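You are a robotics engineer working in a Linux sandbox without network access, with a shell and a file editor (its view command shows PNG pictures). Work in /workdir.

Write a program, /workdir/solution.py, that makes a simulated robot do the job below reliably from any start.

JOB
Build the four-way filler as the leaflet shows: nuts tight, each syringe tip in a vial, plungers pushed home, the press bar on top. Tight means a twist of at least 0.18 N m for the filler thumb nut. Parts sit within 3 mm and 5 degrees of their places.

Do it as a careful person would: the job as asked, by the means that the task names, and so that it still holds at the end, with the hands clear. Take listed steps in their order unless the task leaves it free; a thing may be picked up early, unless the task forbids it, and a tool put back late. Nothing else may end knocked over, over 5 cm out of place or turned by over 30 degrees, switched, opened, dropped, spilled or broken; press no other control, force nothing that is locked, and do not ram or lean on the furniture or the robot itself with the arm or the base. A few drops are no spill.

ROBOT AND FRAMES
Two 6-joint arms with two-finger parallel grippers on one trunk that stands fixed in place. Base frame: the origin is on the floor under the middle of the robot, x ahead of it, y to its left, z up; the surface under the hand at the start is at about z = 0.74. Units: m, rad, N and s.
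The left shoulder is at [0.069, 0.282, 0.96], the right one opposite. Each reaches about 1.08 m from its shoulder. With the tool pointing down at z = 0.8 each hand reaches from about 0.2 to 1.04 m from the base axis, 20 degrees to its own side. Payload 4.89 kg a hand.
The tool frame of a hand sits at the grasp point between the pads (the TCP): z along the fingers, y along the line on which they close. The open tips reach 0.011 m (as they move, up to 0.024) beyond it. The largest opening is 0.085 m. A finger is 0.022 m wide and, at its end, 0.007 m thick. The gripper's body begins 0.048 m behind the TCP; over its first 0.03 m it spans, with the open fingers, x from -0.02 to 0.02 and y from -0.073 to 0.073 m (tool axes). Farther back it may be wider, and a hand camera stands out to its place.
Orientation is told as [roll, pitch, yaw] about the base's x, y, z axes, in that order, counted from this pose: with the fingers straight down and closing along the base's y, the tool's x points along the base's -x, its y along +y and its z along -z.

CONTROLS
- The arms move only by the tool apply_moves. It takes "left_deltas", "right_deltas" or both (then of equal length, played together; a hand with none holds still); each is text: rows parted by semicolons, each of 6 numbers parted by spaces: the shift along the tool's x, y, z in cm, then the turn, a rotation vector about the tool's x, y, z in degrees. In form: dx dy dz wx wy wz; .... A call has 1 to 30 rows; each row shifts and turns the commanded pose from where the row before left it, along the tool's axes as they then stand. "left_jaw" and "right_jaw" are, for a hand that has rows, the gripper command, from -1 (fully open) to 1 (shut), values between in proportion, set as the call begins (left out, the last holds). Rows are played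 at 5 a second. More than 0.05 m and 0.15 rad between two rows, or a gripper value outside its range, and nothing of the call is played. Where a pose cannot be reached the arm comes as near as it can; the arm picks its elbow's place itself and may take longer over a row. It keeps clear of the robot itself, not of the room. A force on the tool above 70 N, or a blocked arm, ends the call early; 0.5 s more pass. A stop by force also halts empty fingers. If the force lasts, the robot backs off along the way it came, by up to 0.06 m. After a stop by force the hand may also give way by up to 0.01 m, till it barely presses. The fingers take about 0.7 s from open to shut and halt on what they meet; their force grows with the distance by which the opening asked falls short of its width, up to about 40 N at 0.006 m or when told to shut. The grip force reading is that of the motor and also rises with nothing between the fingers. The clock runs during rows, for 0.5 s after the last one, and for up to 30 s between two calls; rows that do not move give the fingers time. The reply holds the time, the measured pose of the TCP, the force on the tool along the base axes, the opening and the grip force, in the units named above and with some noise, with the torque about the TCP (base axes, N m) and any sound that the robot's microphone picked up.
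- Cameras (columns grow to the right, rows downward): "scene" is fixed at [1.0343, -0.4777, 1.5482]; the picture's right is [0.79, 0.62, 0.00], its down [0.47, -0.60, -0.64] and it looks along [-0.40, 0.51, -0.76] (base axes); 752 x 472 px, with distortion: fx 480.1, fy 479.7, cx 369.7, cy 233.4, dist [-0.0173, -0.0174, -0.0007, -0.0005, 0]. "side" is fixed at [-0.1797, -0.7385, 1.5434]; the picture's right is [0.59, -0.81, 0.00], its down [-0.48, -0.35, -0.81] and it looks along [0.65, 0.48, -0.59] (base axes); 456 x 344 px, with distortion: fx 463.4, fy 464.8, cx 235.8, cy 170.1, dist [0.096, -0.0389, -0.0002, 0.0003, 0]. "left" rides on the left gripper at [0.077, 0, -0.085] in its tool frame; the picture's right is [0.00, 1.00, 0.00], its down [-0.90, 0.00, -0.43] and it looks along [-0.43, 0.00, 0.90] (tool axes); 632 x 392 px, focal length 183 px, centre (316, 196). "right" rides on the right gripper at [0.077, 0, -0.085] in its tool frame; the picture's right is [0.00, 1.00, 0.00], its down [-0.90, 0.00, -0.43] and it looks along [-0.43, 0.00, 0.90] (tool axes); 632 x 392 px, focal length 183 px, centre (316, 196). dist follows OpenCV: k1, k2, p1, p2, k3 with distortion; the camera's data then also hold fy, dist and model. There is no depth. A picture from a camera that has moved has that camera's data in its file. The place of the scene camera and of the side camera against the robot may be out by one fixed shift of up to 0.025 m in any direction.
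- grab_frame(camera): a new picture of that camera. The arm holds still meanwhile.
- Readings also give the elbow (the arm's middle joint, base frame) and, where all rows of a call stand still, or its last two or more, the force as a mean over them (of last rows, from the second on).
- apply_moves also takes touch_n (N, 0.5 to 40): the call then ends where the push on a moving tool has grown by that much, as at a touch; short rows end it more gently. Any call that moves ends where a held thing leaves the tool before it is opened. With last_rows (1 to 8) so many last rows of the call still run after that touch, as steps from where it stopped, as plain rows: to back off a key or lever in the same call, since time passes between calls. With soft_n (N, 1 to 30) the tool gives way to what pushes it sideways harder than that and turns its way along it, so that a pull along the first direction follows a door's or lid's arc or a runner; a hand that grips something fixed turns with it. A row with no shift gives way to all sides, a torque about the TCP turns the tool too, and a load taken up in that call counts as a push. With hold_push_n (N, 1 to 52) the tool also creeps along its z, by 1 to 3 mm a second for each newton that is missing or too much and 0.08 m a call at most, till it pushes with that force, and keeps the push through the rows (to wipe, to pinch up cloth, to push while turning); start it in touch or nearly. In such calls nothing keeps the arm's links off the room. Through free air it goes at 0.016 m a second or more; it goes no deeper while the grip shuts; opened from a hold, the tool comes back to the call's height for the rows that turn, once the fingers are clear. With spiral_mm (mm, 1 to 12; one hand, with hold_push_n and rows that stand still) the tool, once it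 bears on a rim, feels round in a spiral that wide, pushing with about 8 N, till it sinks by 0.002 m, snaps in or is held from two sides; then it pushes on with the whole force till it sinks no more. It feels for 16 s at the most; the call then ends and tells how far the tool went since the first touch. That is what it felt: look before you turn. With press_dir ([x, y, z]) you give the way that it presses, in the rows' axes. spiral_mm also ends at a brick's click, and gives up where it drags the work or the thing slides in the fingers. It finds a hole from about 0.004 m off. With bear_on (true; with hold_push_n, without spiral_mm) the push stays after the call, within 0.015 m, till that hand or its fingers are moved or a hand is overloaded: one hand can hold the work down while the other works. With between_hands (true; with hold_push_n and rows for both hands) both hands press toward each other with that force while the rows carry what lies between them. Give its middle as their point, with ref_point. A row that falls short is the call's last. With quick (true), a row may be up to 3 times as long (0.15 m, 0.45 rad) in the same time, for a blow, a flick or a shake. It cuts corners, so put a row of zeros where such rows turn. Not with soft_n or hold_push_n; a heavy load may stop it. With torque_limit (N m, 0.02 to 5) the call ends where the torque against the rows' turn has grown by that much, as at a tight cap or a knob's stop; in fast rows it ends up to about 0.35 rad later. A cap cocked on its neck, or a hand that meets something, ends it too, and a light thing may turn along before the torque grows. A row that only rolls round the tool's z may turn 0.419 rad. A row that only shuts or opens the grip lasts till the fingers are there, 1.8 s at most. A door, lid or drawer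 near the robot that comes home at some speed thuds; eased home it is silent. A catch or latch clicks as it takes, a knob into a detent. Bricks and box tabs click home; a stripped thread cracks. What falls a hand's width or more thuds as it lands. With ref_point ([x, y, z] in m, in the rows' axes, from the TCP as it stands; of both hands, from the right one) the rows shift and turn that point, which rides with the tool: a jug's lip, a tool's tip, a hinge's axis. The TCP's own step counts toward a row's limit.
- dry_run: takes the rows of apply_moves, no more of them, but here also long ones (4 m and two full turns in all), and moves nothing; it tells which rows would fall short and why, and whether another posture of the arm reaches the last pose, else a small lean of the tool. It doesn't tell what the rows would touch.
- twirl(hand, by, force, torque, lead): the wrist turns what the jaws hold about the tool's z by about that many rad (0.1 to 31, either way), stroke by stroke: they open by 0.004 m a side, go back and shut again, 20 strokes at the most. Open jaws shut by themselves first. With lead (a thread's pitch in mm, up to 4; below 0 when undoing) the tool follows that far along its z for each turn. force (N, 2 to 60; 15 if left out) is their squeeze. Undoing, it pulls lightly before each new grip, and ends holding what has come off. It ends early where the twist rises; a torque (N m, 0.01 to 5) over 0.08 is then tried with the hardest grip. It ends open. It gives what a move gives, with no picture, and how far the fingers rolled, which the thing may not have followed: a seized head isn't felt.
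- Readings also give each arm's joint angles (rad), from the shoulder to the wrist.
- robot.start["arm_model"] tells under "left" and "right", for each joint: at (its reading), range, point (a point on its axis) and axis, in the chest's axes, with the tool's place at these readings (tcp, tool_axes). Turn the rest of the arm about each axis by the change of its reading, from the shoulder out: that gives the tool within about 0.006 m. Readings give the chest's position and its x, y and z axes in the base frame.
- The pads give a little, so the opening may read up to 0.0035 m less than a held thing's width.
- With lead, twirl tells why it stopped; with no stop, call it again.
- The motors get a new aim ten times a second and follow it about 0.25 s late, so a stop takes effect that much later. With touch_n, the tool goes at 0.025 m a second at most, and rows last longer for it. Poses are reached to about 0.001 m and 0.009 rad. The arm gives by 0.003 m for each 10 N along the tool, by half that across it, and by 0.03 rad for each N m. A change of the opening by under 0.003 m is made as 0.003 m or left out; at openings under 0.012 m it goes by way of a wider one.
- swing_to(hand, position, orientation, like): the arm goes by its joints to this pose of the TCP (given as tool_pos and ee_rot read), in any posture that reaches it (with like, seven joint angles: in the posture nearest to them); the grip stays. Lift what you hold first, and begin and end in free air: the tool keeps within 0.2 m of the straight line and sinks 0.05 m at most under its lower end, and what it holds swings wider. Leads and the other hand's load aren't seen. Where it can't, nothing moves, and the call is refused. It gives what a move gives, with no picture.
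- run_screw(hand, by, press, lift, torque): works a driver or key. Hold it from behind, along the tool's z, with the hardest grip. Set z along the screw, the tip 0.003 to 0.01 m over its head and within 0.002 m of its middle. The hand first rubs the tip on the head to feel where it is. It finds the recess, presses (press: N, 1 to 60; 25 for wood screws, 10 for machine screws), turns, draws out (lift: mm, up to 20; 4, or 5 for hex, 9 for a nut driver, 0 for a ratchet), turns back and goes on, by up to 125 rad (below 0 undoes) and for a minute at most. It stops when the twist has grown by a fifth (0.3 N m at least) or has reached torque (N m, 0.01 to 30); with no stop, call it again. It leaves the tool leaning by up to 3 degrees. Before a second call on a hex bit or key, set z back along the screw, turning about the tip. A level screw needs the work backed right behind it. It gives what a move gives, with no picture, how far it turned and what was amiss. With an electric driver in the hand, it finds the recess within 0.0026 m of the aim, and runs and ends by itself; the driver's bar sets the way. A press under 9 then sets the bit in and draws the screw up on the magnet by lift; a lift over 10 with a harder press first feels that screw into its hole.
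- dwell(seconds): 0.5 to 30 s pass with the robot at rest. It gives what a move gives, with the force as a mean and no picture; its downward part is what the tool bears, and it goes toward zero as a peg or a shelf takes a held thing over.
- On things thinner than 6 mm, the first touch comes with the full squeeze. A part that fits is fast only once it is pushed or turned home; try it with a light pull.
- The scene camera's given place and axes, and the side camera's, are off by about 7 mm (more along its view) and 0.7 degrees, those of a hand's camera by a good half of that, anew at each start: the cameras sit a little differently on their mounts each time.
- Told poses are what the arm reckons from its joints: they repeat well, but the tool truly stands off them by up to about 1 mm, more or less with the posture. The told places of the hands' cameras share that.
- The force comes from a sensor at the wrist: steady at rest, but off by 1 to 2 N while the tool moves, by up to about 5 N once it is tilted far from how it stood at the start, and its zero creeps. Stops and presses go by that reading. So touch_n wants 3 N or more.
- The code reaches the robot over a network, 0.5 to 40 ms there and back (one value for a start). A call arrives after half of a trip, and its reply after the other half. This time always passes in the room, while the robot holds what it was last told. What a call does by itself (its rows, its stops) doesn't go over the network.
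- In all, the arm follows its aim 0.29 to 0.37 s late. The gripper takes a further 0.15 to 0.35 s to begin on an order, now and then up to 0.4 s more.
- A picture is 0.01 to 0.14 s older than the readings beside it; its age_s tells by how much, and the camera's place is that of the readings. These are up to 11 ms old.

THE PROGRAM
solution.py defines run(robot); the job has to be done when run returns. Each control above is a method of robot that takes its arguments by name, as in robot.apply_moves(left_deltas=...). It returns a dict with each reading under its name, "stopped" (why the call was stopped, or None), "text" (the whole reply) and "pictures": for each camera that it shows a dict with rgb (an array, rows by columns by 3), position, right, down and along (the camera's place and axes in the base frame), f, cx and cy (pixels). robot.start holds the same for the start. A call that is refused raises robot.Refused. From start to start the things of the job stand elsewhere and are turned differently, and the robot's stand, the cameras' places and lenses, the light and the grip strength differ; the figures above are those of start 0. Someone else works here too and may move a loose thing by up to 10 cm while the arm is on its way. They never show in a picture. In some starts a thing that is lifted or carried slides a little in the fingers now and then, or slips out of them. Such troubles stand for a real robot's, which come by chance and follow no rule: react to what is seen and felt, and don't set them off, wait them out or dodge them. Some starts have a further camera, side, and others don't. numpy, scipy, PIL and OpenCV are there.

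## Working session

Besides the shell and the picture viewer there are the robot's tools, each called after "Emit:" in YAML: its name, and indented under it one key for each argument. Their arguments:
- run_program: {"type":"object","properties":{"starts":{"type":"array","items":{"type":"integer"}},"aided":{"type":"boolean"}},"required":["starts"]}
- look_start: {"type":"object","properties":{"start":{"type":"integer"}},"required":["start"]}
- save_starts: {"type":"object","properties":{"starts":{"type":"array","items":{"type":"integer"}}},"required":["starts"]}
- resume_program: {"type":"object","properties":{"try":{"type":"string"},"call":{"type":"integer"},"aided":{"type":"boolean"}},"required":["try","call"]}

Start 0 reads:
t: 0.0
left_tool_pos: [0.5408, 0.3164, 1.0521]
left_ee_rot: [0.0, 0.0, 0.0]
left_ft_force: [0.0, 0.0, 0.0]
left_moment: [0.0, 0.0, 0.0]
left_finger_gap: 0.0852
left_grasp_force: 0.0
left_joint angles: [-0.063, -0.019, 0.0, 1.824, 1.805, 1.571, -0.063]
left_elbow: [0.0521, 0.4131, 1.3851]
right_tool_pos: [0.629, -0.2509, 1.0061]
right_ee_rot: [0.0, 0.002, 0.0]
right_ft_force: [0.0, 0.0, 0.0]
right_moment: [0.0, 0.0, 0.0]
right_finger_gap: 0.0852
right_grasp_force: 0.2
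right_joint angles: [0.061, 0.253, 0.0, 1.637, 1.888, 1.571, 0.061]
right_elbow: [0.166, -0.4061, 1.3709]
chest position: [-0.0001, 0.0, 0.9599]
chest axes: [[1.0, 0.0, 0.0], [0.0, 1.0, 0.0], [0.0, 0.0, 1.0]]
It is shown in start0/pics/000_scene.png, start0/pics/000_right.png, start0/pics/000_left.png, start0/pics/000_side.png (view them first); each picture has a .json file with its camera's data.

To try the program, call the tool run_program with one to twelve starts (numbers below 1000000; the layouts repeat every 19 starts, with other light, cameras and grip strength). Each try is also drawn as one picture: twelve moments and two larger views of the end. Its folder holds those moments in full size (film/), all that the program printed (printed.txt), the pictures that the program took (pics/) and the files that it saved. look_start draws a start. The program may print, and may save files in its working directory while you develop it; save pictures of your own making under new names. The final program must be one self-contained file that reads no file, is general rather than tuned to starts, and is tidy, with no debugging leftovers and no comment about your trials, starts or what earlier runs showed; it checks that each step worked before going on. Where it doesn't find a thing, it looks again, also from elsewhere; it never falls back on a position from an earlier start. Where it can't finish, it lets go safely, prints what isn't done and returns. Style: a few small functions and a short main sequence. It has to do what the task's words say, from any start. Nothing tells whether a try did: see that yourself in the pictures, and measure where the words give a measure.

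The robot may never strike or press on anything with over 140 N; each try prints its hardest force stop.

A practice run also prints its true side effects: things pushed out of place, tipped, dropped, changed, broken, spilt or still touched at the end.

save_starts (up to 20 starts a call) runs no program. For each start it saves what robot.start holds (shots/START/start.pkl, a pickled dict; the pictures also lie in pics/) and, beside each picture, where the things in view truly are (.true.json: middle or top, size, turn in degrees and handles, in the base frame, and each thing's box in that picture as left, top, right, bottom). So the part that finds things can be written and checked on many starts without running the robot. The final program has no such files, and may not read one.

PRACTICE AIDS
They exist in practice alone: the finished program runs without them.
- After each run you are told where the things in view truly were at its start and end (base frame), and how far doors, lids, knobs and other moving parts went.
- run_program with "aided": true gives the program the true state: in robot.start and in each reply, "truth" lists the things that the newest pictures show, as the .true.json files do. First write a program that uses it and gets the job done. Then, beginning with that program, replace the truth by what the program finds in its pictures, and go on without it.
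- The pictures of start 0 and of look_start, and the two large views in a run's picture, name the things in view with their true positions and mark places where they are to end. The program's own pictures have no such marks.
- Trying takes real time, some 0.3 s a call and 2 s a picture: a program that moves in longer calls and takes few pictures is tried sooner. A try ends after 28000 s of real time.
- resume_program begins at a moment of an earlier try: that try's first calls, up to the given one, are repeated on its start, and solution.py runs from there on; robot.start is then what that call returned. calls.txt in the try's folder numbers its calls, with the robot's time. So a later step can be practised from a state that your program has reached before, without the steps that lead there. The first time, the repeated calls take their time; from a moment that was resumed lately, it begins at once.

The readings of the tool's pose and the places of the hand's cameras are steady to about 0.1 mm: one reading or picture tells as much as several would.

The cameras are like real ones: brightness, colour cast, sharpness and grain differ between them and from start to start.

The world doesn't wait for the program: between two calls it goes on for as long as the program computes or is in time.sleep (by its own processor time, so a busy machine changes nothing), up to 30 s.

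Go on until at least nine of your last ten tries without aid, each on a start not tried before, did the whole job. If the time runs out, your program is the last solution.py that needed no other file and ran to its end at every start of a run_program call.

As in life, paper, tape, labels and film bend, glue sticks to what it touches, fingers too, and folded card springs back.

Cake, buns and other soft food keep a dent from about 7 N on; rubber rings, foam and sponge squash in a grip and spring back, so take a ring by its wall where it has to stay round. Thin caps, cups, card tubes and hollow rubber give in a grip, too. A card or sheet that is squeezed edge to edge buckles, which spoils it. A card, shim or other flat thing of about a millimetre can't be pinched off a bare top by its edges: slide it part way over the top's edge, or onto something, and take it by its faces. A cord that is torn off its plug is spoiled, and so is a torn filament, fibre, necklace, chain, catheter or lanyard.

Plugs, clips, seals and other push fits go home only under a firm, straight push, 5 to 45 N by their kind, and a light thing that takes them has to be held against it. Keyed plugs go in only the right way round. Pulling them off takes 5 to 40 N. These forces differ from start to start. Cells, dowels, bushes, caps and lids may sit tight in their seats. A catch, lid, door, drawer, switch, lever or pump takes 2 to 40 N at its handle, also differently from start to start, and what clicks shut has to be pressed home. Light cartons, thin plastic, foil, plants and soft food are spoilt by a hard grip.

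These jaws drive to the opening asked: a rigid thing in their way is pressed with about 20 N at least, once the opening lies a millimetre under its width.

```bash
cd /workdir; ls -laR . | head -60; for f in start0/pics/*.json; do echo $f; cat $f; echo; done; nproc; free -g; python3 -c "import sys; print(sys.version)"; pip list 2>/dev/null
```

```text
.:
total 16
drwxr-xr-x  4 agent agent 4096 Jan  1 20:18 .
drwxr-xr-x 22 root  root  4096 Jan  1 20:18 ..
drwxr-xr-x  2 agent agent 4096 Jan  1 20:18 pics
drwxr-xr-x  3 agent agent 4096 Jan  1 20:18 start0

./pics:
total 8
drwxr-xr-x 2 agent agent 4096 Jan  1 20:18 .
drwxr-xr-x 4 agent agent 4096 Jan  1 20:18 ..

./start0:
total 12
drwxr-xr-x 3 agent agent 4096 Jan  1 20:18 .
drwxr-xr-x 4 agent agent 4096 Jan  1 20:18 ..
drwxr-xr-x 2 agent agent 4096 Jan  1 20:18 pics

./start0/pics:
total 1528
drwxr-xr-x 2 agent agent   4096 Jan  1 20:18 .
drwxr-xr-x 3 agent agent   4096 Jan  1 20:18 ..
-rw-r--r-- 1 agent agent    196 Jan  1  1970 000_left.json
-rw-r--r-- 1 agent agent 363857 Jan  1  1970 000_left.png
-rw-r--r-- 1 agent agent    196 Jan  1  1970 000_right.json
-rw-r--r-- 1 agent agent 378098 Jan  1  1970 000_right.png
-rw-r--r-- 1 agent agent    278 Jan  1  1970 000_scene.json
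-rw-r--r-- 1 agent agent 560375 Jan  1  1970 000_scene.png
-rw-r--r-- 1 agent agent    276 Jan  1  1970 000_side.json
-rw-r--r-- 1 agent agent 230819 Jan  1  1970 000_side.png
start0/pics/000_left.json
{"position": [0.4645, 0.3174, 1.1372], "right": [-0.0005, 1.0, 0.0016], "down": [0.9026, -0.0003, 0.4304], "along": [0.4304, 0.0016, -0.9026], "f": 183.1, "cx": 316.0, "cy": 196.0, "age_s": 0.046}
start0/pics/000_right.json
{"position": [0.5521, -0.2506, 1.0905], "right": [-0.0007, 1.0, 0.0012], "down": [0.9032, 0.0001, 0.4292], "along": [0.4292, 0.0014, -0.9032], "f": 183.1, "cx": 316.0, "cy": 196.0, "age_s": 0.048}
start0/pics/000_scene.json
{"position": [1.0343, -0.4777, 1.5482], "right": [0.7852, 0.6193, 0.0], "down": [0.4736, -0.6005, -0.6443], "along": [-0.399, 0.5059, -0.7648], "f": 480.1, "cx": 369.7, "cy": 233.4, "fy": 479.7, "dist": [-0.0173, -0.0174, -0.0007, -0.0005, 0], "model": "radial", "age_s": 0.097}
start0/pics/000_side.json
{"position": [-0.1797, -0.7385, 1.5434], "right": [0.5907, -0.8069, 0.0], "down": [-0.4768, -0.349, -0.8068], "along": [0.651, 0.4766, -0.5909], "f": 463.4, "cx": 235.8, "cy": 170.1, "fy": 464.8, "dist": [0.096, -0.0389, -0.0002, 0.0003, 0], "model": "radial", "age_s": 0.095}
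2
               total        used        free      shared  buff/cache   available
Mem:               3           0           3           0           0           3
Swap:              0           0           0
3.13.15 (main, Aug  5 2026, 12:25:43) [GCC 15.3.0]
```

View /workdir/start0/pics/000_scene.png

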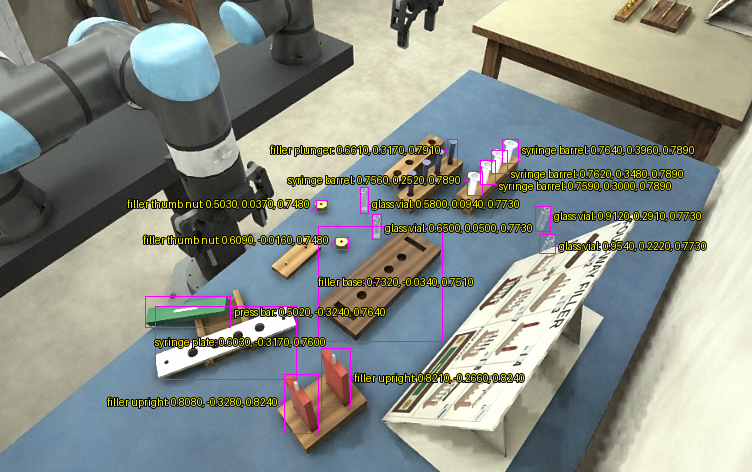

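View /workdir/start0/pics/000_right.png

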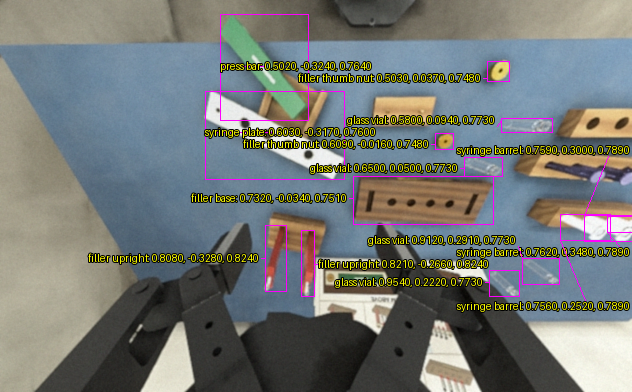

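View /workdir/start0/pics/000_left.png

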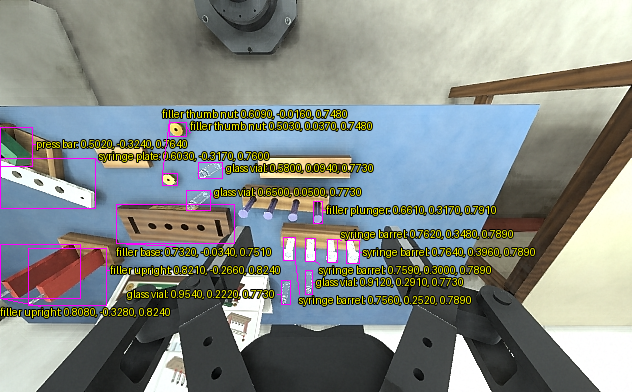

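View /workdir/start0/pics/000_side.png

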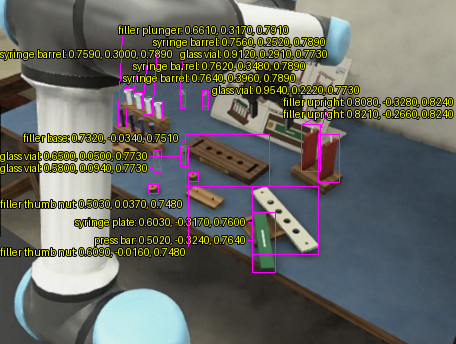

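Emit:
save_starts:
  starts: [0,1,2,3,4,5,6,7,8,9,10,11,12,13,14,15,16,17,18]

```text
shots/0: start.pkl, pics/000_scene.true.json, pics/000_right.true.json, pics/000_left.true.json, pics/000_side.true.json
shots/1: start.pkl, pics/000_scene.true.json, pics/000_right.true.json, pics/000_left.true.json, pics/000_side.true.json
shots/2: start.pkl, pics/000_scene.true.json, pics/000_right.true.json, pics/000_left.true.json, pics/000_side.true.json
shots/3: start.pkl, pics/000_scene.true.json, pics/000_right.true.json, pics/000_left.true.json, pics/000_side.true.json
shots/4: start.pkl, pics/000_scene.true.json, pics/000_right.true.json, pics/000_left.true.json, pics/000_side.true.json
shots/5: start.pkl, pics/000_scene.true.json, pics/000_right.true.json, pics/000_left.true.json, pics/000_side.true.json
shots/6: start.pkl, pics/000_scene.true.json, pics/000_right.true.json, pics/000_left.true.json, pics/000_side.true.json
shots/7: start.pkl, pics/000_scene.true.json, pics/000_right.true.json, pics/000_left.true.json, pics/000_side.true.json
shots/8: start.pkl, pics/000_scene.true.json, pics/000_right.true.json, pics/000_left.true.json, pics/000_side.true.json
shots/9: start.pkl, pics/000_scene.true.json, pics/000_right.true.json, pics/000_left.true.json, pics/000_side.true.json
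shots/10: start.pkl, pics/000_scene.true.json, pics/000_right.true.json, pics/000_left.true.json, pics/000_side.true.json
shots/11: start.pkl, pics/000_scene.true.json, pics/000_right.true.json, pics/000_left.true.json, pics/000_side.true.json
shots/12: start.pkl, pics/000_scene.true.json, pics/000_right.true.json, pics/000_left.true.json, pics/000_side.true.json
shots/13: start.pkl, pics/000_scene.true.json, pics/000_right.true.json, pics/000_left.true.json, pics/000_side.true.json
shots/14: start.pkl, pics/000_scene.true.json, pics/000_right.true.json, pics/000_left.true.json, pics/000_side.true.json
shots/15: start.pkl, pics/000_scene.true.json, pics/000_right.true.json, pics/000_left.true.json, pics/000_side.true.json
shots/16: start.pkl, pics/000_scene.true.json, pics/000_right.true.json, pics/000_left.true.json, pics/000_side.true.json
shots/17: start.pkl, pics/000_scene.true.json, pics/000_right.true.json, pics/000_left.true.json, pics/000_side.true.json
shots/18: start.pkl, pics/000_scene.true.json, pics/000_right.true.json, pics/000_left.true.json, pics/000_side.true.json
```

```bash
cd /workdir; ls -R shots/0; cat shots/0/pics/000_scene.true.json; echo; python3 -c "
import pickle
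d=pickle.load(open('shots/0/start.pkl','rb'))
for k,v in d.items():
    if k=='pictures':
        for c,p in v.items(): print(c,{a:(b.shape if a=='rgb' else b) for a,b in p.items()})
    else: print(k,repr(v))
"; python3 -c "
import cv2,numpy,scipy,PIL;print(cv2.__version__,numpy.__version__,scipy.__version__,PIL.__version__)"; python3 -c "import torch"; python3 -c "import matplotlib"; python3 -c "import sklearn"; which gcc g++ cc
```

```text
shots/0:
pics
start.pkl

shots/0/pics:
000_left.json
000_left.png
000_left.true.json
000_right.json
000_right.png
000_right.true.json
000_scene.json
000_scene.png
000_scene.true.json
000_side.json
000_side.png
000_side.true.json
{"time_s": 0.0, "things": [{"name": "filler base", "centre": [0.732, -0.034, 0.751], "size": [0.26, 0.096, 0.022], "yaw": -92.0, "tilt": 0, "foot_top_z": [0.74, 0.762], "box": [318, 226, 442, 341]}, {"name": "filler upright", "centre": [0.821, -0.266, 0.824], "size": [0.012, 0.05, 0.157], "yaw": -102.0, "tilt": 0, "foot_top_z": [0.746, 0.903], "box": [321, 348, 350, 407]}, {"name": "filler upright", "centre": [0.808, -0.328, 0.824], "size": [0.012, 0.05, 0.157], "yaw": -102.0, "tilt": 0, "foot_top_z": [0.746, 0.903], "box": [284, 374, 318, 433]}, {"name": "syringe plate", "centre": [0.603, -0.317, 0.76], "size": [0.244, 0.044, 0.008], "yaw": -117.0, "tilt": 0, "foot_top_z": [0.756, 0.764], "box": [155, 306, 296, 379]}, {"name": "glass vial", "centre": [0.65, 0.05, 0.773], "size": [0.018, 0.018, 0.066], "yaw": 19.0, "tilt": 0, "foot_top_z": [0.74, 0.806], "box": [372, 214, 381, 239]}, {"name": "syringe barrel", "centre": [0.764, 0.396, 0.789], "size": [0.021, 0.029, 0.086], "yaw": -93.0, "tilt": 0, "foot_top_z": [0.746, 0.832], "box": [502, 139, 518, 163]}, {"name": "glass vial", "centre": [0.58, 0.094, 0.773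], "size": [0.018, 0.018, 0.066], "yaw": -97.0, "tilt": 0, "foot_top_z": [0.74, 0.806], "box": [360, 187, 368, 213]}, {"name": "syringe barrel", "centre": [0.762, 0.348, 0.789], "size": [0.021, 0.029, 0.086], "yaw": -93.0, "tilt": 0, "foot_top_z": [0.746, 0.832], "box": [491, 150, 507, 173]}, {"name": "glass vial", "centre": [0.912, 0.291, 0.773], "size": [0.018, 0.018, 0.066], "yaw": -24.0, "tilt": 0, "foot_top_z": [0.74, 0.806], "box": [535, 206, 550, 231]}, {"name": "syringe barrel", "centre": [0.759, 0.3, 0.789], "size": [0.021, 0.029, 0.086], "yaw": -93.0, "tilt": 0, "foot_top_z": [0.746, 0.832], "box": [480, 160, 495, 184]}, {"name": "glass vial", "centre": [0.954, 0.222, 0.773], "size": [0.018, 0.018, 0.066], "yaw": 180.0, "tilt": 0, "foot_top_z": [0.74, 0.806], "box": [539, 234, 555, 253]}, {"name": "syringe barrel", "centre": [0.756, 0.252, 0.789], "size": [0.021, 0.029, 0.086], "yaw": -93.0, "tilt": 0, "foot_top_z": [0.746, 0.832], "box": [467, 171, 482, 195]}, {"name": "press bar", "centre": [0.502, -0.324, 0.764], "size": [0.156, 0.03, 0.018], "yaw": 42.0, "tilt": 12, "foot_top_z": [0.739, 0.789], "box": [145, 296, 230, 327]}, {"name": "filler thumb nut", "centre": [0.503, 0.037, 0.748], "size": [0.026, 0.026, 0.016], "yaw": 176.0, "tilt": 0, "foot_top_z": [0.74, 0.756], "box": [316, 200, 327, 211]}, {"name": "filler thumb nut", "centre": [0.609, -0.016, 0.748], "size": [0.026, 0.026, 0.016], "yaw": 121.0, "tilt": 0, "foot_top_z": [0.74, 0.756], "box": [335, 237, 348, 249]}, {"name": "filler plunger", "centre": [0.661, 0.317, 0.791], "size": [0.018, 0.018, 0.09], "yaw": -95.0, "tilt": 0, "foot_top_z": [0.746, 0.835], "box": [447, 139, 457, 165]}]}
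stopped None
text 't: 0.0\nleft_tool_pos: [0.5408, 0.3164, 1.0521]\nleft_ee_rot: [0.0, 0.0, 0.0]\nleft_ft_force: [0.0, 0.0, 0.0]\nleft_moment: [0.0, 0.0, 0.0]\nleft_finger_gap: 0.0852\nleft_grasp_force: 0.0\nleft_joint angles: [-0.063, -0.019, 0.0, 1.824, 1.805, 1.571, -0.063]\nleft_elbow: [0.0521, 0.4131, 1.3851]\nright_tool_pos: [0.629, -0.2509, 1.0061]\nright_ee_rot: [0.0, 0.002, 0.0]\nright_ft_force: [0.0, 0.0, 0.0]\nright_moment: [0.0, 0.0, 0.0]\nright_finger_gap: 0.0852\nright_grasp_force: 0.2\nright_joint angles: [0.061, 0.253, 0.0, 1.637, 1.888, 1.571, 0.061]\nright_elbow: [0.166, -0.4061, 1.3709]\nchest position: [-0.0001, 0.0, 0.9599]\nchest axes: [[1.0, 0.0, 0.0], [0.0, 1.0, 0.0], [0.0, 0.0, 1.0]]'
t 0.0
left_tool_pos [0.5408, 0.3164, 1.0521]
left_ee_rot [0.0, 0.0, 0.0]
left_ft_force [0.0, 0.0, 0.0]
left_moment [0.0, 0.0, 0.0]
left_finger_gap 0.0852
left_grasp_force 0.0
left_joint angles [-0.063, -0.019, 0.0, 1.824, 1.805, 1.571, -0.063]
left_elbow [0.0521, 0.4131, 1.3851]
right_tool_pos [0.629, -0.2509, 1.0061]
right_ee_rot [0.0, 0.002, 0.0]
right_ft_force [0.0, 0.0, 0.0]
right_moment [0.0, 0.0, 0.0]
right_finger_gap 0.0852
right_grasp_force 0.2
right_joint angles [0.061, 0.253, 0.0, 1.637, 1.888, 1.571, 0.061]
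right_elbow [0.166, -0.4061, 1.3709]
chest position [-0.0001, 0.0, 0.9599]
chest axes [[1.0, 0.0, 0.0], [0.0, 1.0, 0.0], [0.0, 0.0, 1.0]]
scene {'position': array([ 1.0343, -0.4777,  1.5482]), 'right': array([0.7852, 0.6193, 0.    ]), 'down': array([ 0.4736, -0.6005, -0.6443]), 'along': array([-0.399 ,  0.5059, -0.7648]), 'f': 480.1, 'cx': 369.7, 'cy': 233.4, 'fy': 479.7, 'dist': array([-0.0173, -0.0174, -0.0007, -0.0005,  0.    ]), 'model': 'radial', 'age_s': 0.097, 'rgb': (472, 752, 3)}
right {'position': array([ 0.5521, -0.2506,  1.0905]), 'right': array([-7.0e-04,  1.0e+00,  1.2e-03]), 'down': array([9.032e-01, 1.000e-04, 4.292e-01]), 'along': array([ 0.4292,  0.0014, -0.9032]), 'f': 183.1, 'cx': 316.0, 'cy': 196.0, 'age_s': 0.048, 'rgb': (392, 632, 3)}
left {'position': array([0.4645, 0.3174, 1.1372]), 'right': array([-5.0e-04,  1.0e+00,  1.6e-03]), 'down': array([ 9.026e-01, -3.000e-04,  4.304e-01]), 'along': array([ 0.4304,  0.0016, -0.9026]), 'f': 183.1, 'cx': 316.0, 'cy': 196.0, 'age_s': 0.046, 'rgb': (392, 632, 3)}
side {'position': array([-0.1797, -0.7385,  1.5434]), 'right': array([ 0.5907, -0.8069,  0.    ]), 'down': array([-0.4768, -0.349 , -0.8068]), 'along': array([ 0.651 ,  0.4766, -0.5909]), 'f': 463.4, 'cx': 235.8, 'cy': 170.1, 'fy': 464.8, 'dist': array([ 0.096 , -0.0389, -0.0002,  0.0003,  0.    ]), 'model': 'radial', 'age_s': 0.095, 'rgb': (344, 456, 3)}
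arm_model {'left': {'at': [-0.06353, -0.01885, 0.0, 1.82317, 1.80397, 1.57062, -0.06318], 'range': [[-2.96706, 2.96706], [-1.65806, 1.95477], [0.0, 0.0], [0.03491, 2.86234], [-1.15192, 4.76475], [-2.96706, 2.96706], [-3.05433, 3.05433]], 'point': [[0.06, 0.42, 0.0], [0.0688, 0.2823, 0.0], [0.0688, 0.2823, 0.0], [0.0525, 0.4125, 0.4249], [0.4331, 0.4367, 0.3342], [0.4411, 0.3099, 0.3342], [0.5409, 0.3163, 0.2342]], 'axis': [[0.0, 0.0, -1.0], [-0.0634, 0.998, 0.0], [0.0, 0.0, 0.0], [-0.0634, 0.998, 0.0], [0.0634, -0.998, 0.0], [0.998, 0.0634, -0.0003], [0.0003, 0.0001, 1.0]], 'slides': [False, False, False, False, False, False, False], 'tcp': [0.5409, 0.3163, 0.0921], 'tool_axes': [[-1.0, -0.0003, 0.0003], [-0.0003, 1.0, -0.0001], [-0.0003, -0.0001, -1.0]]}, 'right': {'at': [0.06126, 0.2536, 0.0, 1.63694, 1.88897, 1.5708, 0.06056], 'range': [[-2.96706, 2.96706], [-1.65806, 1.95477], [0.0, 0.0], [0.03491, 2.86234], [-1.15192, 4.76475], [-2.96706, 2.96706], [-3.05433, 3.05433]], 'point': [[0.06, -0.42, 0.0], [0.0516, -0.2823, 0.0], [0.0516, -0.2823, 0.0], [0.166, -0.4065, 0.4114], [0.5375, -0.3837, 0.2882], [0.5297, -0.257, 0.2882], [0.6293, -0.2509, 0.188]], 'axis': [[0.0, 0.0, 1.0], [-0.0612, 0.9981, 0.0], [0.0, 0.0, 0.0], [-0.0612, 0.9981, 0.0], [0.0612, -0.9981, 0.0], [-0.9981, -0.0612, 0.0017], [-0.0017, -0.0001, -1.0]], 'slides': [False, False, False, False, False, False, False], 'tcp': [0.6291, -0.2509, 0.046], 'tool_axes': [[-1.0, -0.0007, 0.0017], [-0.0007, 1.0, -0.0001], [-0.0017, -0.0001, -1.0]]}}
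4.12.0 2.3.5 1.16.1 12.3.0Traceback (most recent call last):
  File "<string>", line 1, in <module>
    import torch
ModuleNotFoundError: No module named 'torch'
Traceback (most recent call last):
  File "<string>", line 1, in <module>
    import matplotlib
ModuleNotFoundError: No module named 'matplotlib'
Traceback (most recent call last):
  File "<string>", line 1, in <module>
    import sklearn
ModuleNotFoundError: No module named 'sklearn'
which: no gcc in (/usr/local/sbin:/usr/local/bin:/usr/sbin:/usr/bin:/sbin:/bin)
which: no g++ in (/usr/local/sbin:/usr/local/bin:/usr/sbin:/usr/bin:/sbin:/bin)
which: no cc in (/usr/local/sbin:/usr/local/bin:/usr/sbin:/usr/bin:/sbin:/bin)
```

```bash
cd /workdir; mkdir -p tmp; python3 -c "
import cv2,numpy as np
ims=[cv2.imread(f'shots/{i}/pics/000_scene.png') for i in range(19)]
print([i.shape for i in ims])
for k in range(0,19,4):
    s=[cv2.resize(i,(752,472)) for i in ims[k:k+4]]
    while len(s)<4: s.append(s[0]*0)
    cv2.imwrite(f'tmp/sc{k}.png',np.vstack([np.hstack(s[:2]),np.hstack(s[2:])]))
"
python3 -c "
import json,pickle
for i in range(19):
    d=pickle.load(open(f'shots/{i}/start.pkl','rb'))
    print(i,d['left_tool_pos'],d['right_tool_pos'],{c:(p['rgb'].shape,p['f']) for c,p in d['pictures'].items()}, d['pictures']['scene']['position'], d['chest position'])
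"
```

```text
[(472, 752, 3), (472, 752, 3), (472, 752, 3), (472, 752, 3), (472, 752, 3), (472, 752, 3), (472, 752, 3), (472, 752, 3), (472, 752, 3), (472, 752, 3), (472, 752, 3), (472, 752, 3), (472, 752, 3), (472, 752, 3), (472, 752, 3), (472, 752, 3), (472, 752, 3), (472, 752, 3), (472, 752, 3)]
0 [0.5408, 0.3164, 1.0521] [0.629, -0.2509, 1.0061] {'scene': ((472, 752, 3), 480.1), 'right': ((392, 632, 3), 183.1), 'left': ((392, 632, 3), 183.1), 'side': ((344, 456, 3), 463.4)} [ 1.0343 -0.4777  1.5482] [-0.0001, 0.0, 0.9599]
1 [0.5175, 0.2165, 1.0343] [0.7016, -0.2898, 1.014] {'scene': ((472, 752, 3), 631.0), 'right': ((392, 632, 3), 183.1), 'left': ((392, 632, 3), 183.1), 'side': ((344, 456, 3), 331.5)} [ 0.1704 -0.7015  1.3854] [0.0001, -0.0, 0.9601]
2 [0.6502, 0.2286, 1.0138] [0.7076, -0.39, 0.9983] {'scene': ((472, 752, 3), 421.0), 'right': ((392, 632, 3), 183.1), 'left': ((392, 632, 3), 183.1), 'side': ((344, 456, 3), 463.4)} [0.918  0.3201 1.6328] [-0.0001, -0.0, 0.96]
3 [0.6795, 0.2228, 1.0142] [0.7174, -0.327, 0.9981] {'scene': ((472, 752, 3), 455.8), 'right': ((392, 632, 3), 183.1), 'left': ((392, 632, 3), 183.1), 'side': ((344, 456, 3), 357.9)} [0.9759 0.2914 1.5953] [0.0002, 0.0001, 0.9602]
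4 [0.6778, 0.3495, 1.019] [0.5293, -0.1842, 1.0424] {'scene': ((472, 752, 3), 478.8), 'right': ((392, 632, 3), 183.1), 'left': ((392, 632, 3), 183.1), 'side': ((344, 456, 3), 336.3)} [0.2827 0.365  1.6063] [-0.0, -0.0001, 0.96]
5 [0.6634, 0.1964, 1.0289] [0.5626, -0.3404, 0.9863] {'scene': ((472, 752, 3), 631.0), 'right': ((392, 632, 3), 183.1), 'left': ((392, 632, 3), 183.1), 'side': ((344, 456, 3), 341.6)} [ 0.1848 -1.0151  2.2347] [-0.0001, 0.0001, 0.96]
6 [0.5526, 0.2461, 1.0438] [0.6381, -0.2682, 1.0206] {'scene': ((472, 752, 3), 488.4), 'right': ((392, 632, 3), 183.1), 'left': ((392, 632, 3), 183.1), 'side': ((344, 456, 3), 463.4)} [1.147  0.5914 1.4075] [-0.0002, -0.0, 0.9598]
7 [0.5441, 0.3361, 1.0076] [0.6384, -0.2887, 1.033] {'scene': ((472, 752, 3), 616.7), 'right': ((392, 632, 3), 183.1), 'left': ((392, 632, 3), 183.1), 'side': ((344, 456, 3), 463.4)} [0.7924 0.7881 1.8676] [-0.0, 0.0002, 0.9601]
8 [0.6748, 0.2915, 1.0282] [0.5409, -0.1467, 1.0008] {'scene': ((472, 752, 3), 420.3), 'right': ((392, 632, 3), 183.1), 'left': ((392, 632, 3), 183.1), 'side': ((344, 456, 3), 463.4)} [ 0.8635 -0.6207  1.6174] [0.0001, -0.0, 0.9601]
9 [0.5754, 0.2971, 1.088] [0.5771, -0.213, 1.0024] {'scene': ((472, 752, 3), 626.7), 'right': ((392, 632, 3), 183.1), 'left': ((392, 632, 3), 183.1), 'side': ((344, 456, 3), 364.3)} [0.0204 0.5957 1.3477] [0.0001, -0.0001, 0.96]
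10 [0.53, 0.182, 1.0888] [0.6502, -0.3432, 1.069] {'scene': ((472, 752, 3), 418.7), 'right': ((392, 632, 3), 183.1), 'left': ((392, 632, 3), 183.1), 'side': ((344, 456, 3), 427.3)} [0.6024 0.4873 1.689 ] [0.0, -0.0, 0.96]
11 [0.3617, 0.6498, 1.004] [0.645, -0.1371, 1.0205] {'scene': ((472, 752, 3), 631.0), 'right': ((392, 632, 3), 183.1), 'left': ((392, 632, 3), 183.1), 'side': ((344, 456, 3), 463.4)} [0.3045 0.8558 1.5654] [-0.0, 0.0001, 0.9601]
12 [0.6532, 0.2748, 1.0574] [0.5865, -0.2008, 1.0919] {'scene': ((472, 752, 3), 566.3), 'right': ((392, 632, 3), 183.1), 'left': ((392, 632, 3), 183.1), 'side': ((344, 456, 3), 339.3)} [ 0.6604 -0.8167  1.9266] [-0.0, -0.0002, 0.96]
13 [0.545, 0.1313, 1.0638] [0.6608, -0.3686, 1.0294] {'scene': ((472, 752, 3), 452.2), 'right': ((392, 632, 3), 183.1), 'left': ((392, 632, 3), 183.1), 'side': ((344, 456, 3), 440.1)} [ 0.9796 -0.6086  1.6583] [0.0001, -0.0001, 0.9601]
14 [0.6159, 0.1908, 1.0155] [0.5379, -0.3098, 1.0139] {'scene': ((472, 752, 3), 472.2), 'right': ((392, 632, 3), 183.1), 'left': ((392, 632, 3), 183.1), 'side': ((344, 456, 3), 463.4)} [ 1.0092 -0.5735  1.6553] [-0.0002, -0.0001, 0.9601]
15 [0.5932, 0.2791, 1.0517] [0.5247, -0.1987, 1.0717] {'scene': ((472, 752, 3), 631.0), 'right': ((392, 632, 3), 183.1), 'left': ((392, 632, 3), 183.1), 'side': ((344, 456, 3), 386.6)} [0.6644 1.0461 1.528 ] [-0.0001, 0.0, 0.96]
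16 [0.4875, 0.2772, 1.0844] [0.5335, -0.1715, 1.0366] {'scene': ((472, 752, 3), 631.0), 'right': ((392, 632, 3), 183.1), 'left': ((392, 632, 3), 183.1), 'side': ((344, 456, 3), 358.8)} [0.3394 0.789  1.4378] [0.0, -0.0001, 0.96]
17 [0.619, 0.2848, 1.0596] [0.5704, -0.248, 1.0883] {'scene': ((472, 752, 3), 494.8), 'right': ((392, 632, 3), 183.1), 'left': ((392, 632, 3), 183.1), 'side': ((344, 456, 3), 463.4)} [ 0.2775 -0.7935  1.3785] [0.0, 0.0001, 0.9599]
18 [0.5702, 0.1819, 1.0563] [0.5997, -0.305, 1.0261] {'scene': ((472, 752, 3), 586.6), 'right': ((392, 632, 3), 183.1), 'left': ((392, 632, 3), 183.1), 'side': ((344, 456, 3), 463.4)} [ 0.1597 -0.7325  1.3498] [0.0001, -0.0001, 0.9602]
```

View /workdir/tmp/sc0.png

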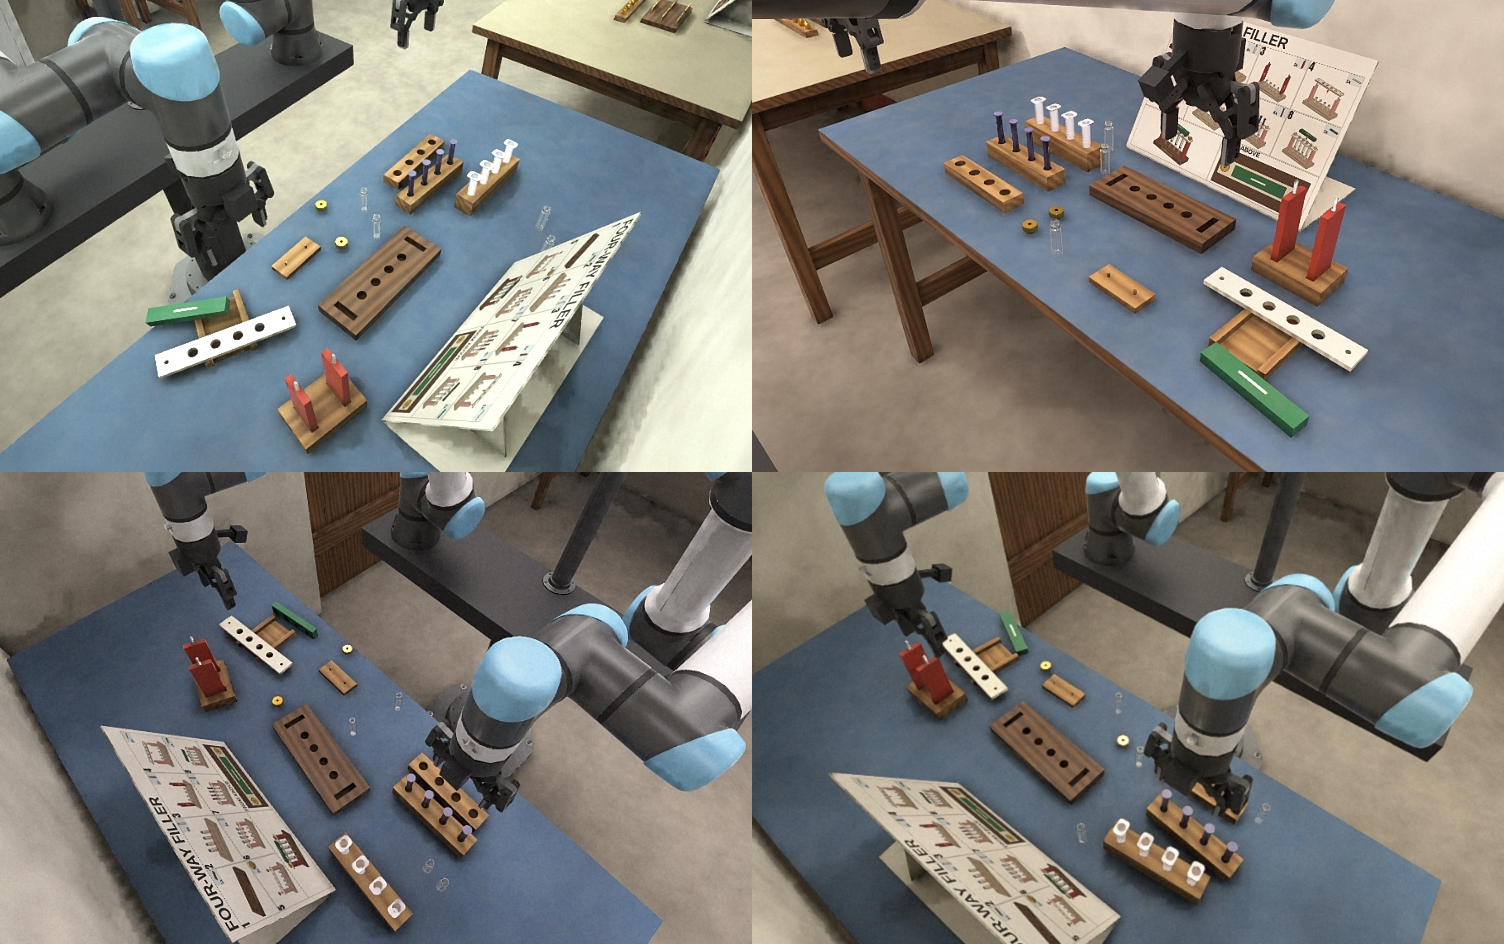

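View /workdir/tmp/sc4.png

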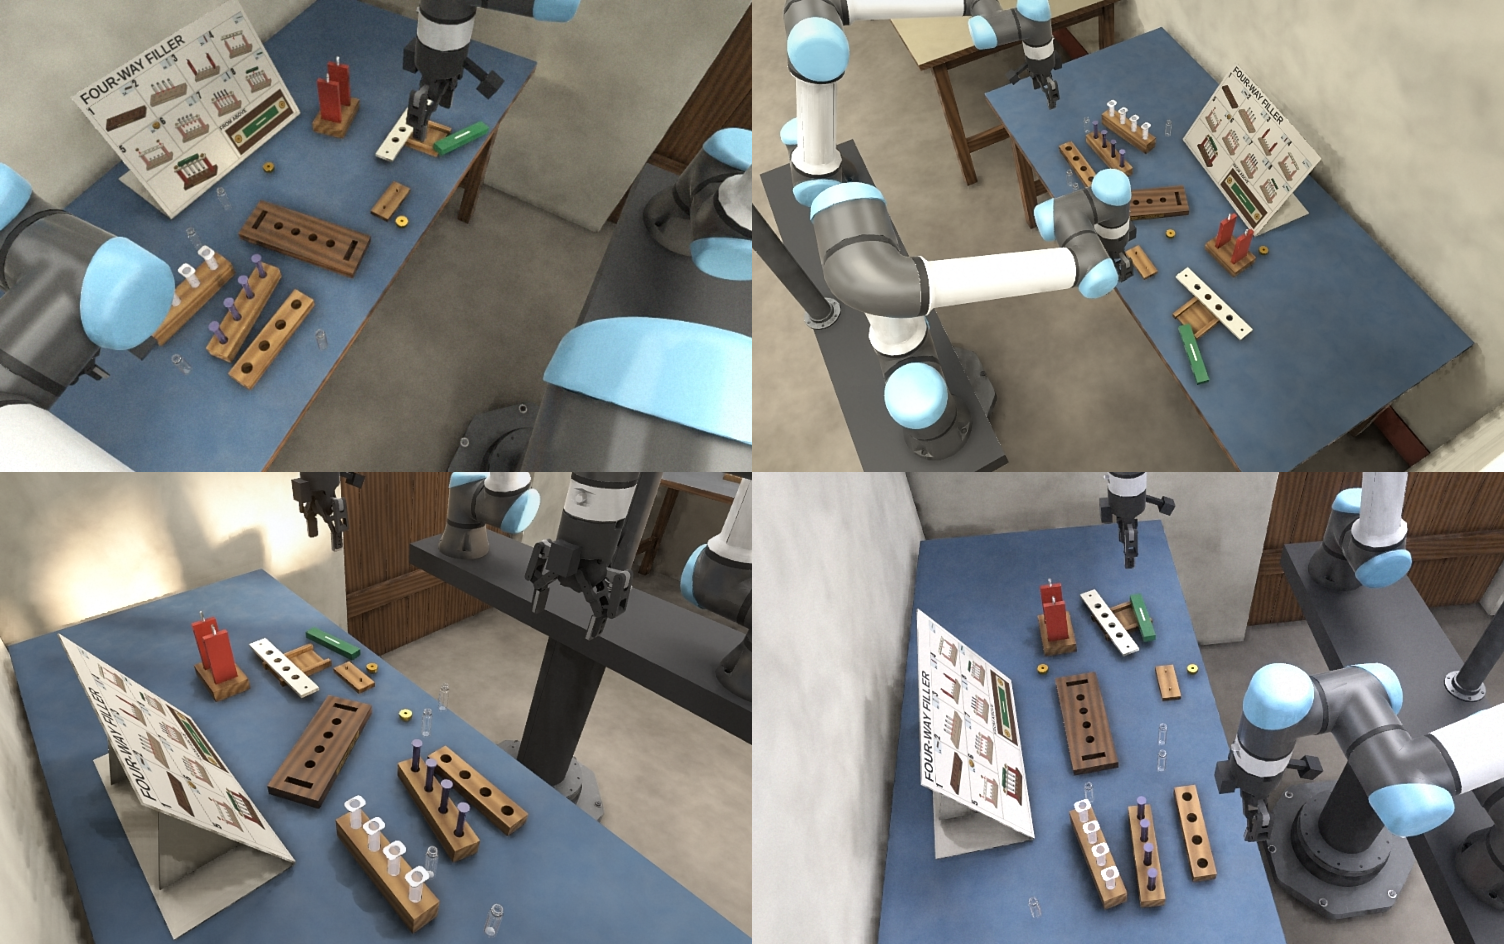

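View /workdir/tmp/sc8.png

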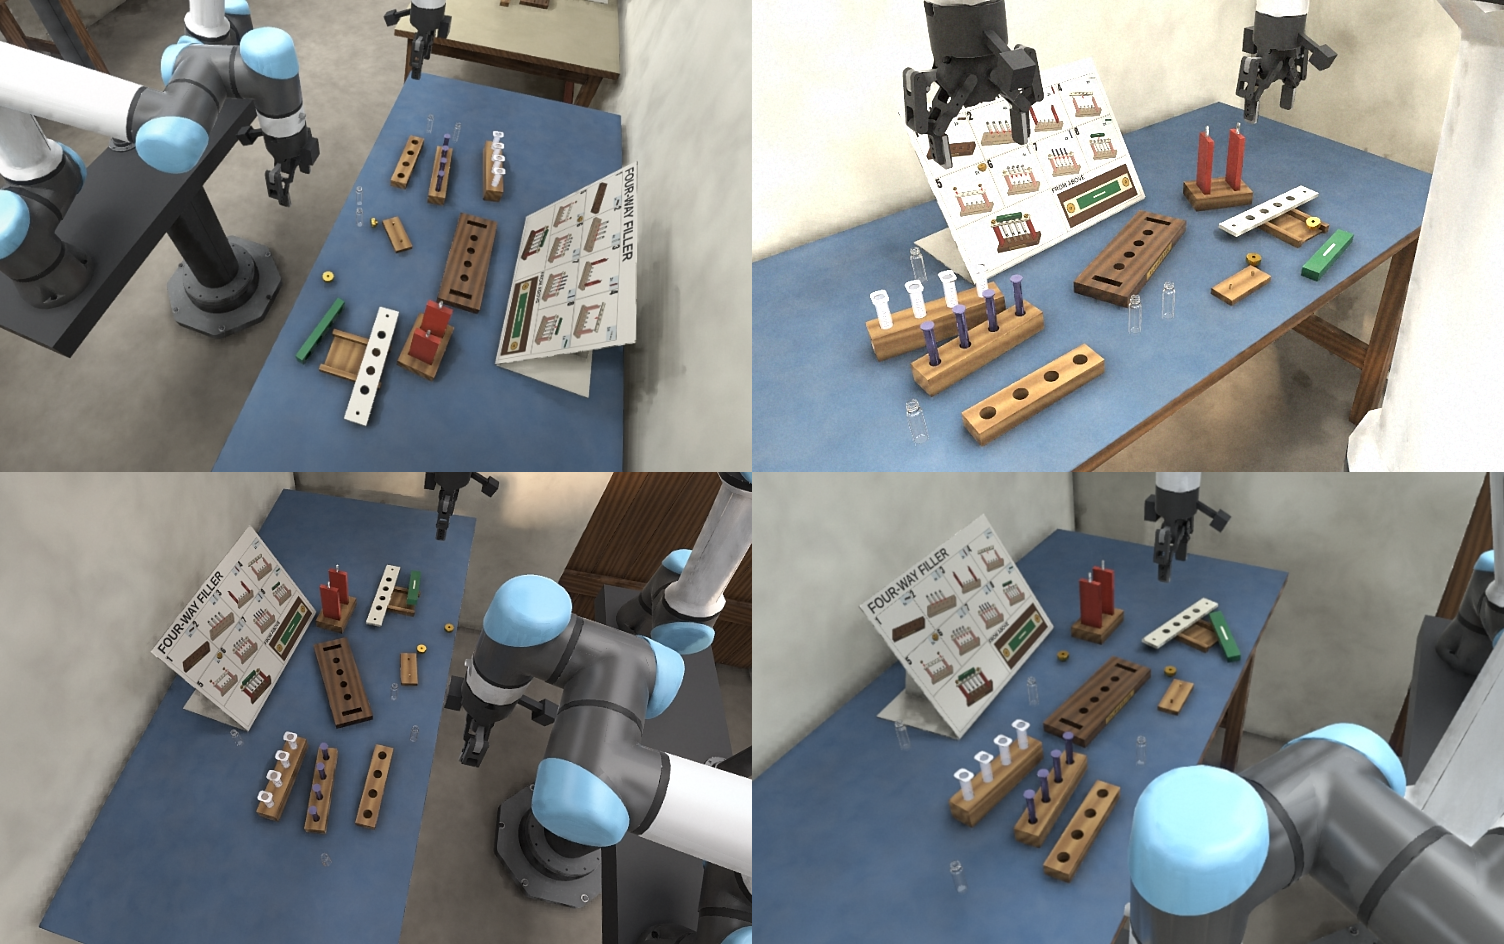

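```bash
cd /workdir; cat > tmp/truth.py <<'E'
import json,glob
def truth(i):
    out=[]
    for f in glob.glob(f'/workdir/shots/{i}/pics/*.true.json'):
        for t in json.load(open(f))['things']:
            if not any(o['name']==t['name'] and o['centre']==t['centre'] for o in out): out.append(t)
    return sorted(out,key=lambda t:(t['name'],t['centre'][1]))
E
python3 -c "
import sys; sys.path.insert(0,'tmp')
from truth import truth
import collections
for i in range(19):
    T=truth(i)
    d=collections.defaultdict(list)
    for t in T: d[t['name']].append(t)
    print(i,'; '.join(n.split()[-1]+' '+' '.join('(%d,%d%s%s)'%(t['centre'][0]*1000,t['centre'][1]*1000,(',y%d'%t['yaw']) if n.split()[-1] not in('vial','nut') else '',(' T%d z%d'%(t['tilt'],t['centre'][2]*1000)) if t['tilt'] else '') for t in (v if 'barrel' not in n else v[:1])) for n,v in d.items()))
print(set((t['name'],tuple(t['size']),tuple(t['foot_top_z'])) for i in range(19) for t in truth(i)))
print(set(k for i in range(19) for t in truth(i) for k in t))
"
```

```text
0 base (732,-34,y-92); plunger (661,317,y-95); nut (609,-16) (503,37); upright (808,-328,y-102) (821,-266,y-102); vial (650,50) (580,94) (954,222) (912,291); bar (502,-324,y42 T12 z764); barrel (756,252,y-93); plate (603,-317,y-117)
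1 base (859,-97,y92); plunger (780,262,y-90); nut (716,18) (657,18); upright (880,-402,y-90) (880,-338,y-90); vial (649,-62) (879,65) (949,127) (917,313); bar (641,-453,y84); barrel (880,118,y-90); plate (768,-410,y-90)
2 base (733,-59,y84); plunger (640,279,y-88); nut (485,-249) (716,-241); upright (795,-415,y-109) (816,-354,y-109); vial (634,-56) (510,-33) (726,272) (731,313); bar (528,-422,y98 T90 z755); barrel (826,141,y-92); plate (658,-422,y-84)
3 base (658,-118,y85); plunger (634,307,y-95); nut (482,-283) (538,0); upright (702,-454,y-93) (705,-390,y-93); vial (476,-61) (559,59) (757,72) (516,319); bar (447,-433,y-117); barrel (722,137,y-84); plate (594,-422,y-100)
4 base (712,-19,y10); plunger (695,246,y-80); nut (559,-160) (900,-133); upright (870,-391,y-77) (856,-328,y-77); vial (911,2) (892,112) (546,153) (727,319); bar (558,-448,y-112 T6 z758); barrel (810,142,y-94); plate (693,-413,y-85)
5 base (819,-82,y-24); plunger (823,205,y-86); nut (1024,-394) (830,-214); upright (940,-386,y-83) (933,-322,y-83); vial (664,43) (673,98) (1040,121) (823,263); bar (677,-551,y-106 T3 z752); barrel (951,118,y-74); plate (802,-460,y-81)
6 base (831,-2,y-147); plunger (777,299,y-103); nut (611,-147) (653,23); upright (898,-353,y-92) (899,-289,y-92); vial (574,47) (652,83) (846,313) (837,427); bar (625,-291,y103); barrel (897,197,y-92); plate (775,-268,y-90)
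7 base (764,-61,y-86); plunger (683,347,y-91); nut (849,-229) (495,-178); upright (809,-375,y-86) (805,-311,y-86); vial (603,16) (617,83) (775,138) (895,357); bar (588,-359,y-85); barrel (791,197,y-76); plate (675,-361,y-70)
8 base (912,-33,y-90); plunger (772,287,y-83); nut (610,-191) (660,-4 T90 z753); upright (865,-310,y-97) (873,-247,y-97); vial (625,-15) (600,51) (788,385) (703,395); bar (648,-320,y78 T90 z755); barrel (929,206,y-80); plate (776,-349,y-88)
9 base (689,-25,y-67); plunger (647,372,y-85); nut (536,-340 T20 z755) (540,-168); upright (727,-330,y-117) (756,-273,y-117); vial (534,45) (543,105) (874,287) (565,438); bar (465,-282,y101); barrel (725,251,y-101); plate (620,-318,y-92)
10 base (833,-71,y-60); plunger (786,300,y-82); nut (583,-317) (647,-223); upright (910,-327,y-95) (915,-264,y-95); vial (689,-56) (617,49) (1028,162) (740,378); bar (710,-439,y95 T12 z765); barrel (887,152,y-92); plate (792,-393,y-92)
11 base (749,-27,y-97); plunger (705,323,y-87); nut (649,-172) (888,-132); upright (870,-312,y-92) (873,-249,y-92); vial (871,31) (605,106) (1027,242) (751,462); bar (578,-337,y-56 T11 z761); barrel (802,184,y-99); plate (688,-356,y-107)
12 base (897,-46,y-122); plunger (852,295,y-103); nut (765,-273) (961,-222); upright (941,-374,y-61) (910,-318,y-61); vial (714,-4) (683,74) (909,190) (767,370); bar (691,-350,y-101); barrel (1022,195,y-68); plate (818,-360,y-90)
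13 base (778,-247,y-180); plunger (694,213,y-87); nut (555,-134) (852,-6); upright (856,-489,y-99) (866,-426,y-99); vial (771,-70) (665,4) (935,118) (619,327); bar (602,-437,y63); barrel (791,80,y-92); plate (722,-487,y-95)
14 base (701,-189,y-93); plunger (664,172,y-97); nut (818,-225) (559,-7); upright (789,-476,y-74) (772,-414,y-74); vial (505,-61) (787,-31) (499,0) (674,297); bar (527,-524,y82); barrel (796,113,y-91); plate (654,-517,y-102)
15 base (744,-82,y85); plunger (709,315,y-77); nut (847,-103) (820,95); upright (834,-392,y-103) (848,-329,y-103); vial (597,59) (727,92) (528,201) (913,332); bar (596,-216,y130); barrel (806,163,y-92); plate (736,-384,y-92)
16 base (760,19,y-95); plunger (702,442,y-93); nut (650,29) (860,69); upright (867,-265,y-75) (851,-204,y-75); vial (529,-56) (585,135) (588,200) (888,514); bar (889,-57,y85); barrel (809,212,y-86); plate (722,-307,y-91)
17 base (723,-15,y179); plunger (669,241,y-95); nut (757,-144) (521,15); upright (781,-318,y-76) (765,-256,y-76); vial (600,103) (501,146) (512,346) (529,395); bar (491,-439,y48 T13 z756); barrel (763,182,y-106); plate (638,-379,y-96)
18 base (702,-72,y-93); plunger (668,314,y-84); nut (475,101) (722,116); upright (833,-374,y-79) (820,-311,y-79); vial (489,-191) (587,-17) (592,22) (627,372); bar (544,-418,y118); barrel (759,213,y-101); plate (609,-361,y-70)
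{('filler base', (0.26, 0.096, 0.022), (0.74, 0.762)), ('press bar', (0.156, 0.03, 0.018), (0.74, 0.79)), ('filler plunger', (0.018, 0.018, 0.09), (0.746, 0.835)), ('press bar', (0.156, 0.03, 0.018), (0.74, 0.782)), ('press bar', (0.156, 0.03, 0.018), (0.733, 0.779)), ('filler upright', (0.012, 0.05, 0.157), (0.746, 0.903)), ('press bar', (0.156, 0.03, 0.018), (0.74, 0.775)), ('press bar', (0.156, 0.03, 0.018), (0.74, 0.763)), ('syringe barrel', (0.021, 0.029, 0.086), (0.746, 0.832)), ('press bar', (0.156, 0.03, 0.018), (0.74, 0.77)), ('syringe plate', (0.244, 0.044, 0.008), (0.756, 0.764)), ('filler thumb nut', (0.026, 0.026, 0.016), (0.74, 0.756)), ('press bar', (0.156, 0.03, 0.018), (0.756, 0.774)), ('filler thumb nut', (0.026, 0.026, 0.016), (0.742, 0.768)), ('press bar', (0.156, 0.03, 0.018), (0.74, 0.758)), ('filler thumb nut', (0.026, 0.026, 0.016), (0.737, 0.768)), ('press bar', (0.156, 0.03, 0.018), (0.739, 0.789)), ('glass vial', (0.018, 0.018, 0.066), (0.74, 0.806))}
{'name', 'size', 'centre', 'foot_top_z', 'box', 'tilt', 'yaw'}
```

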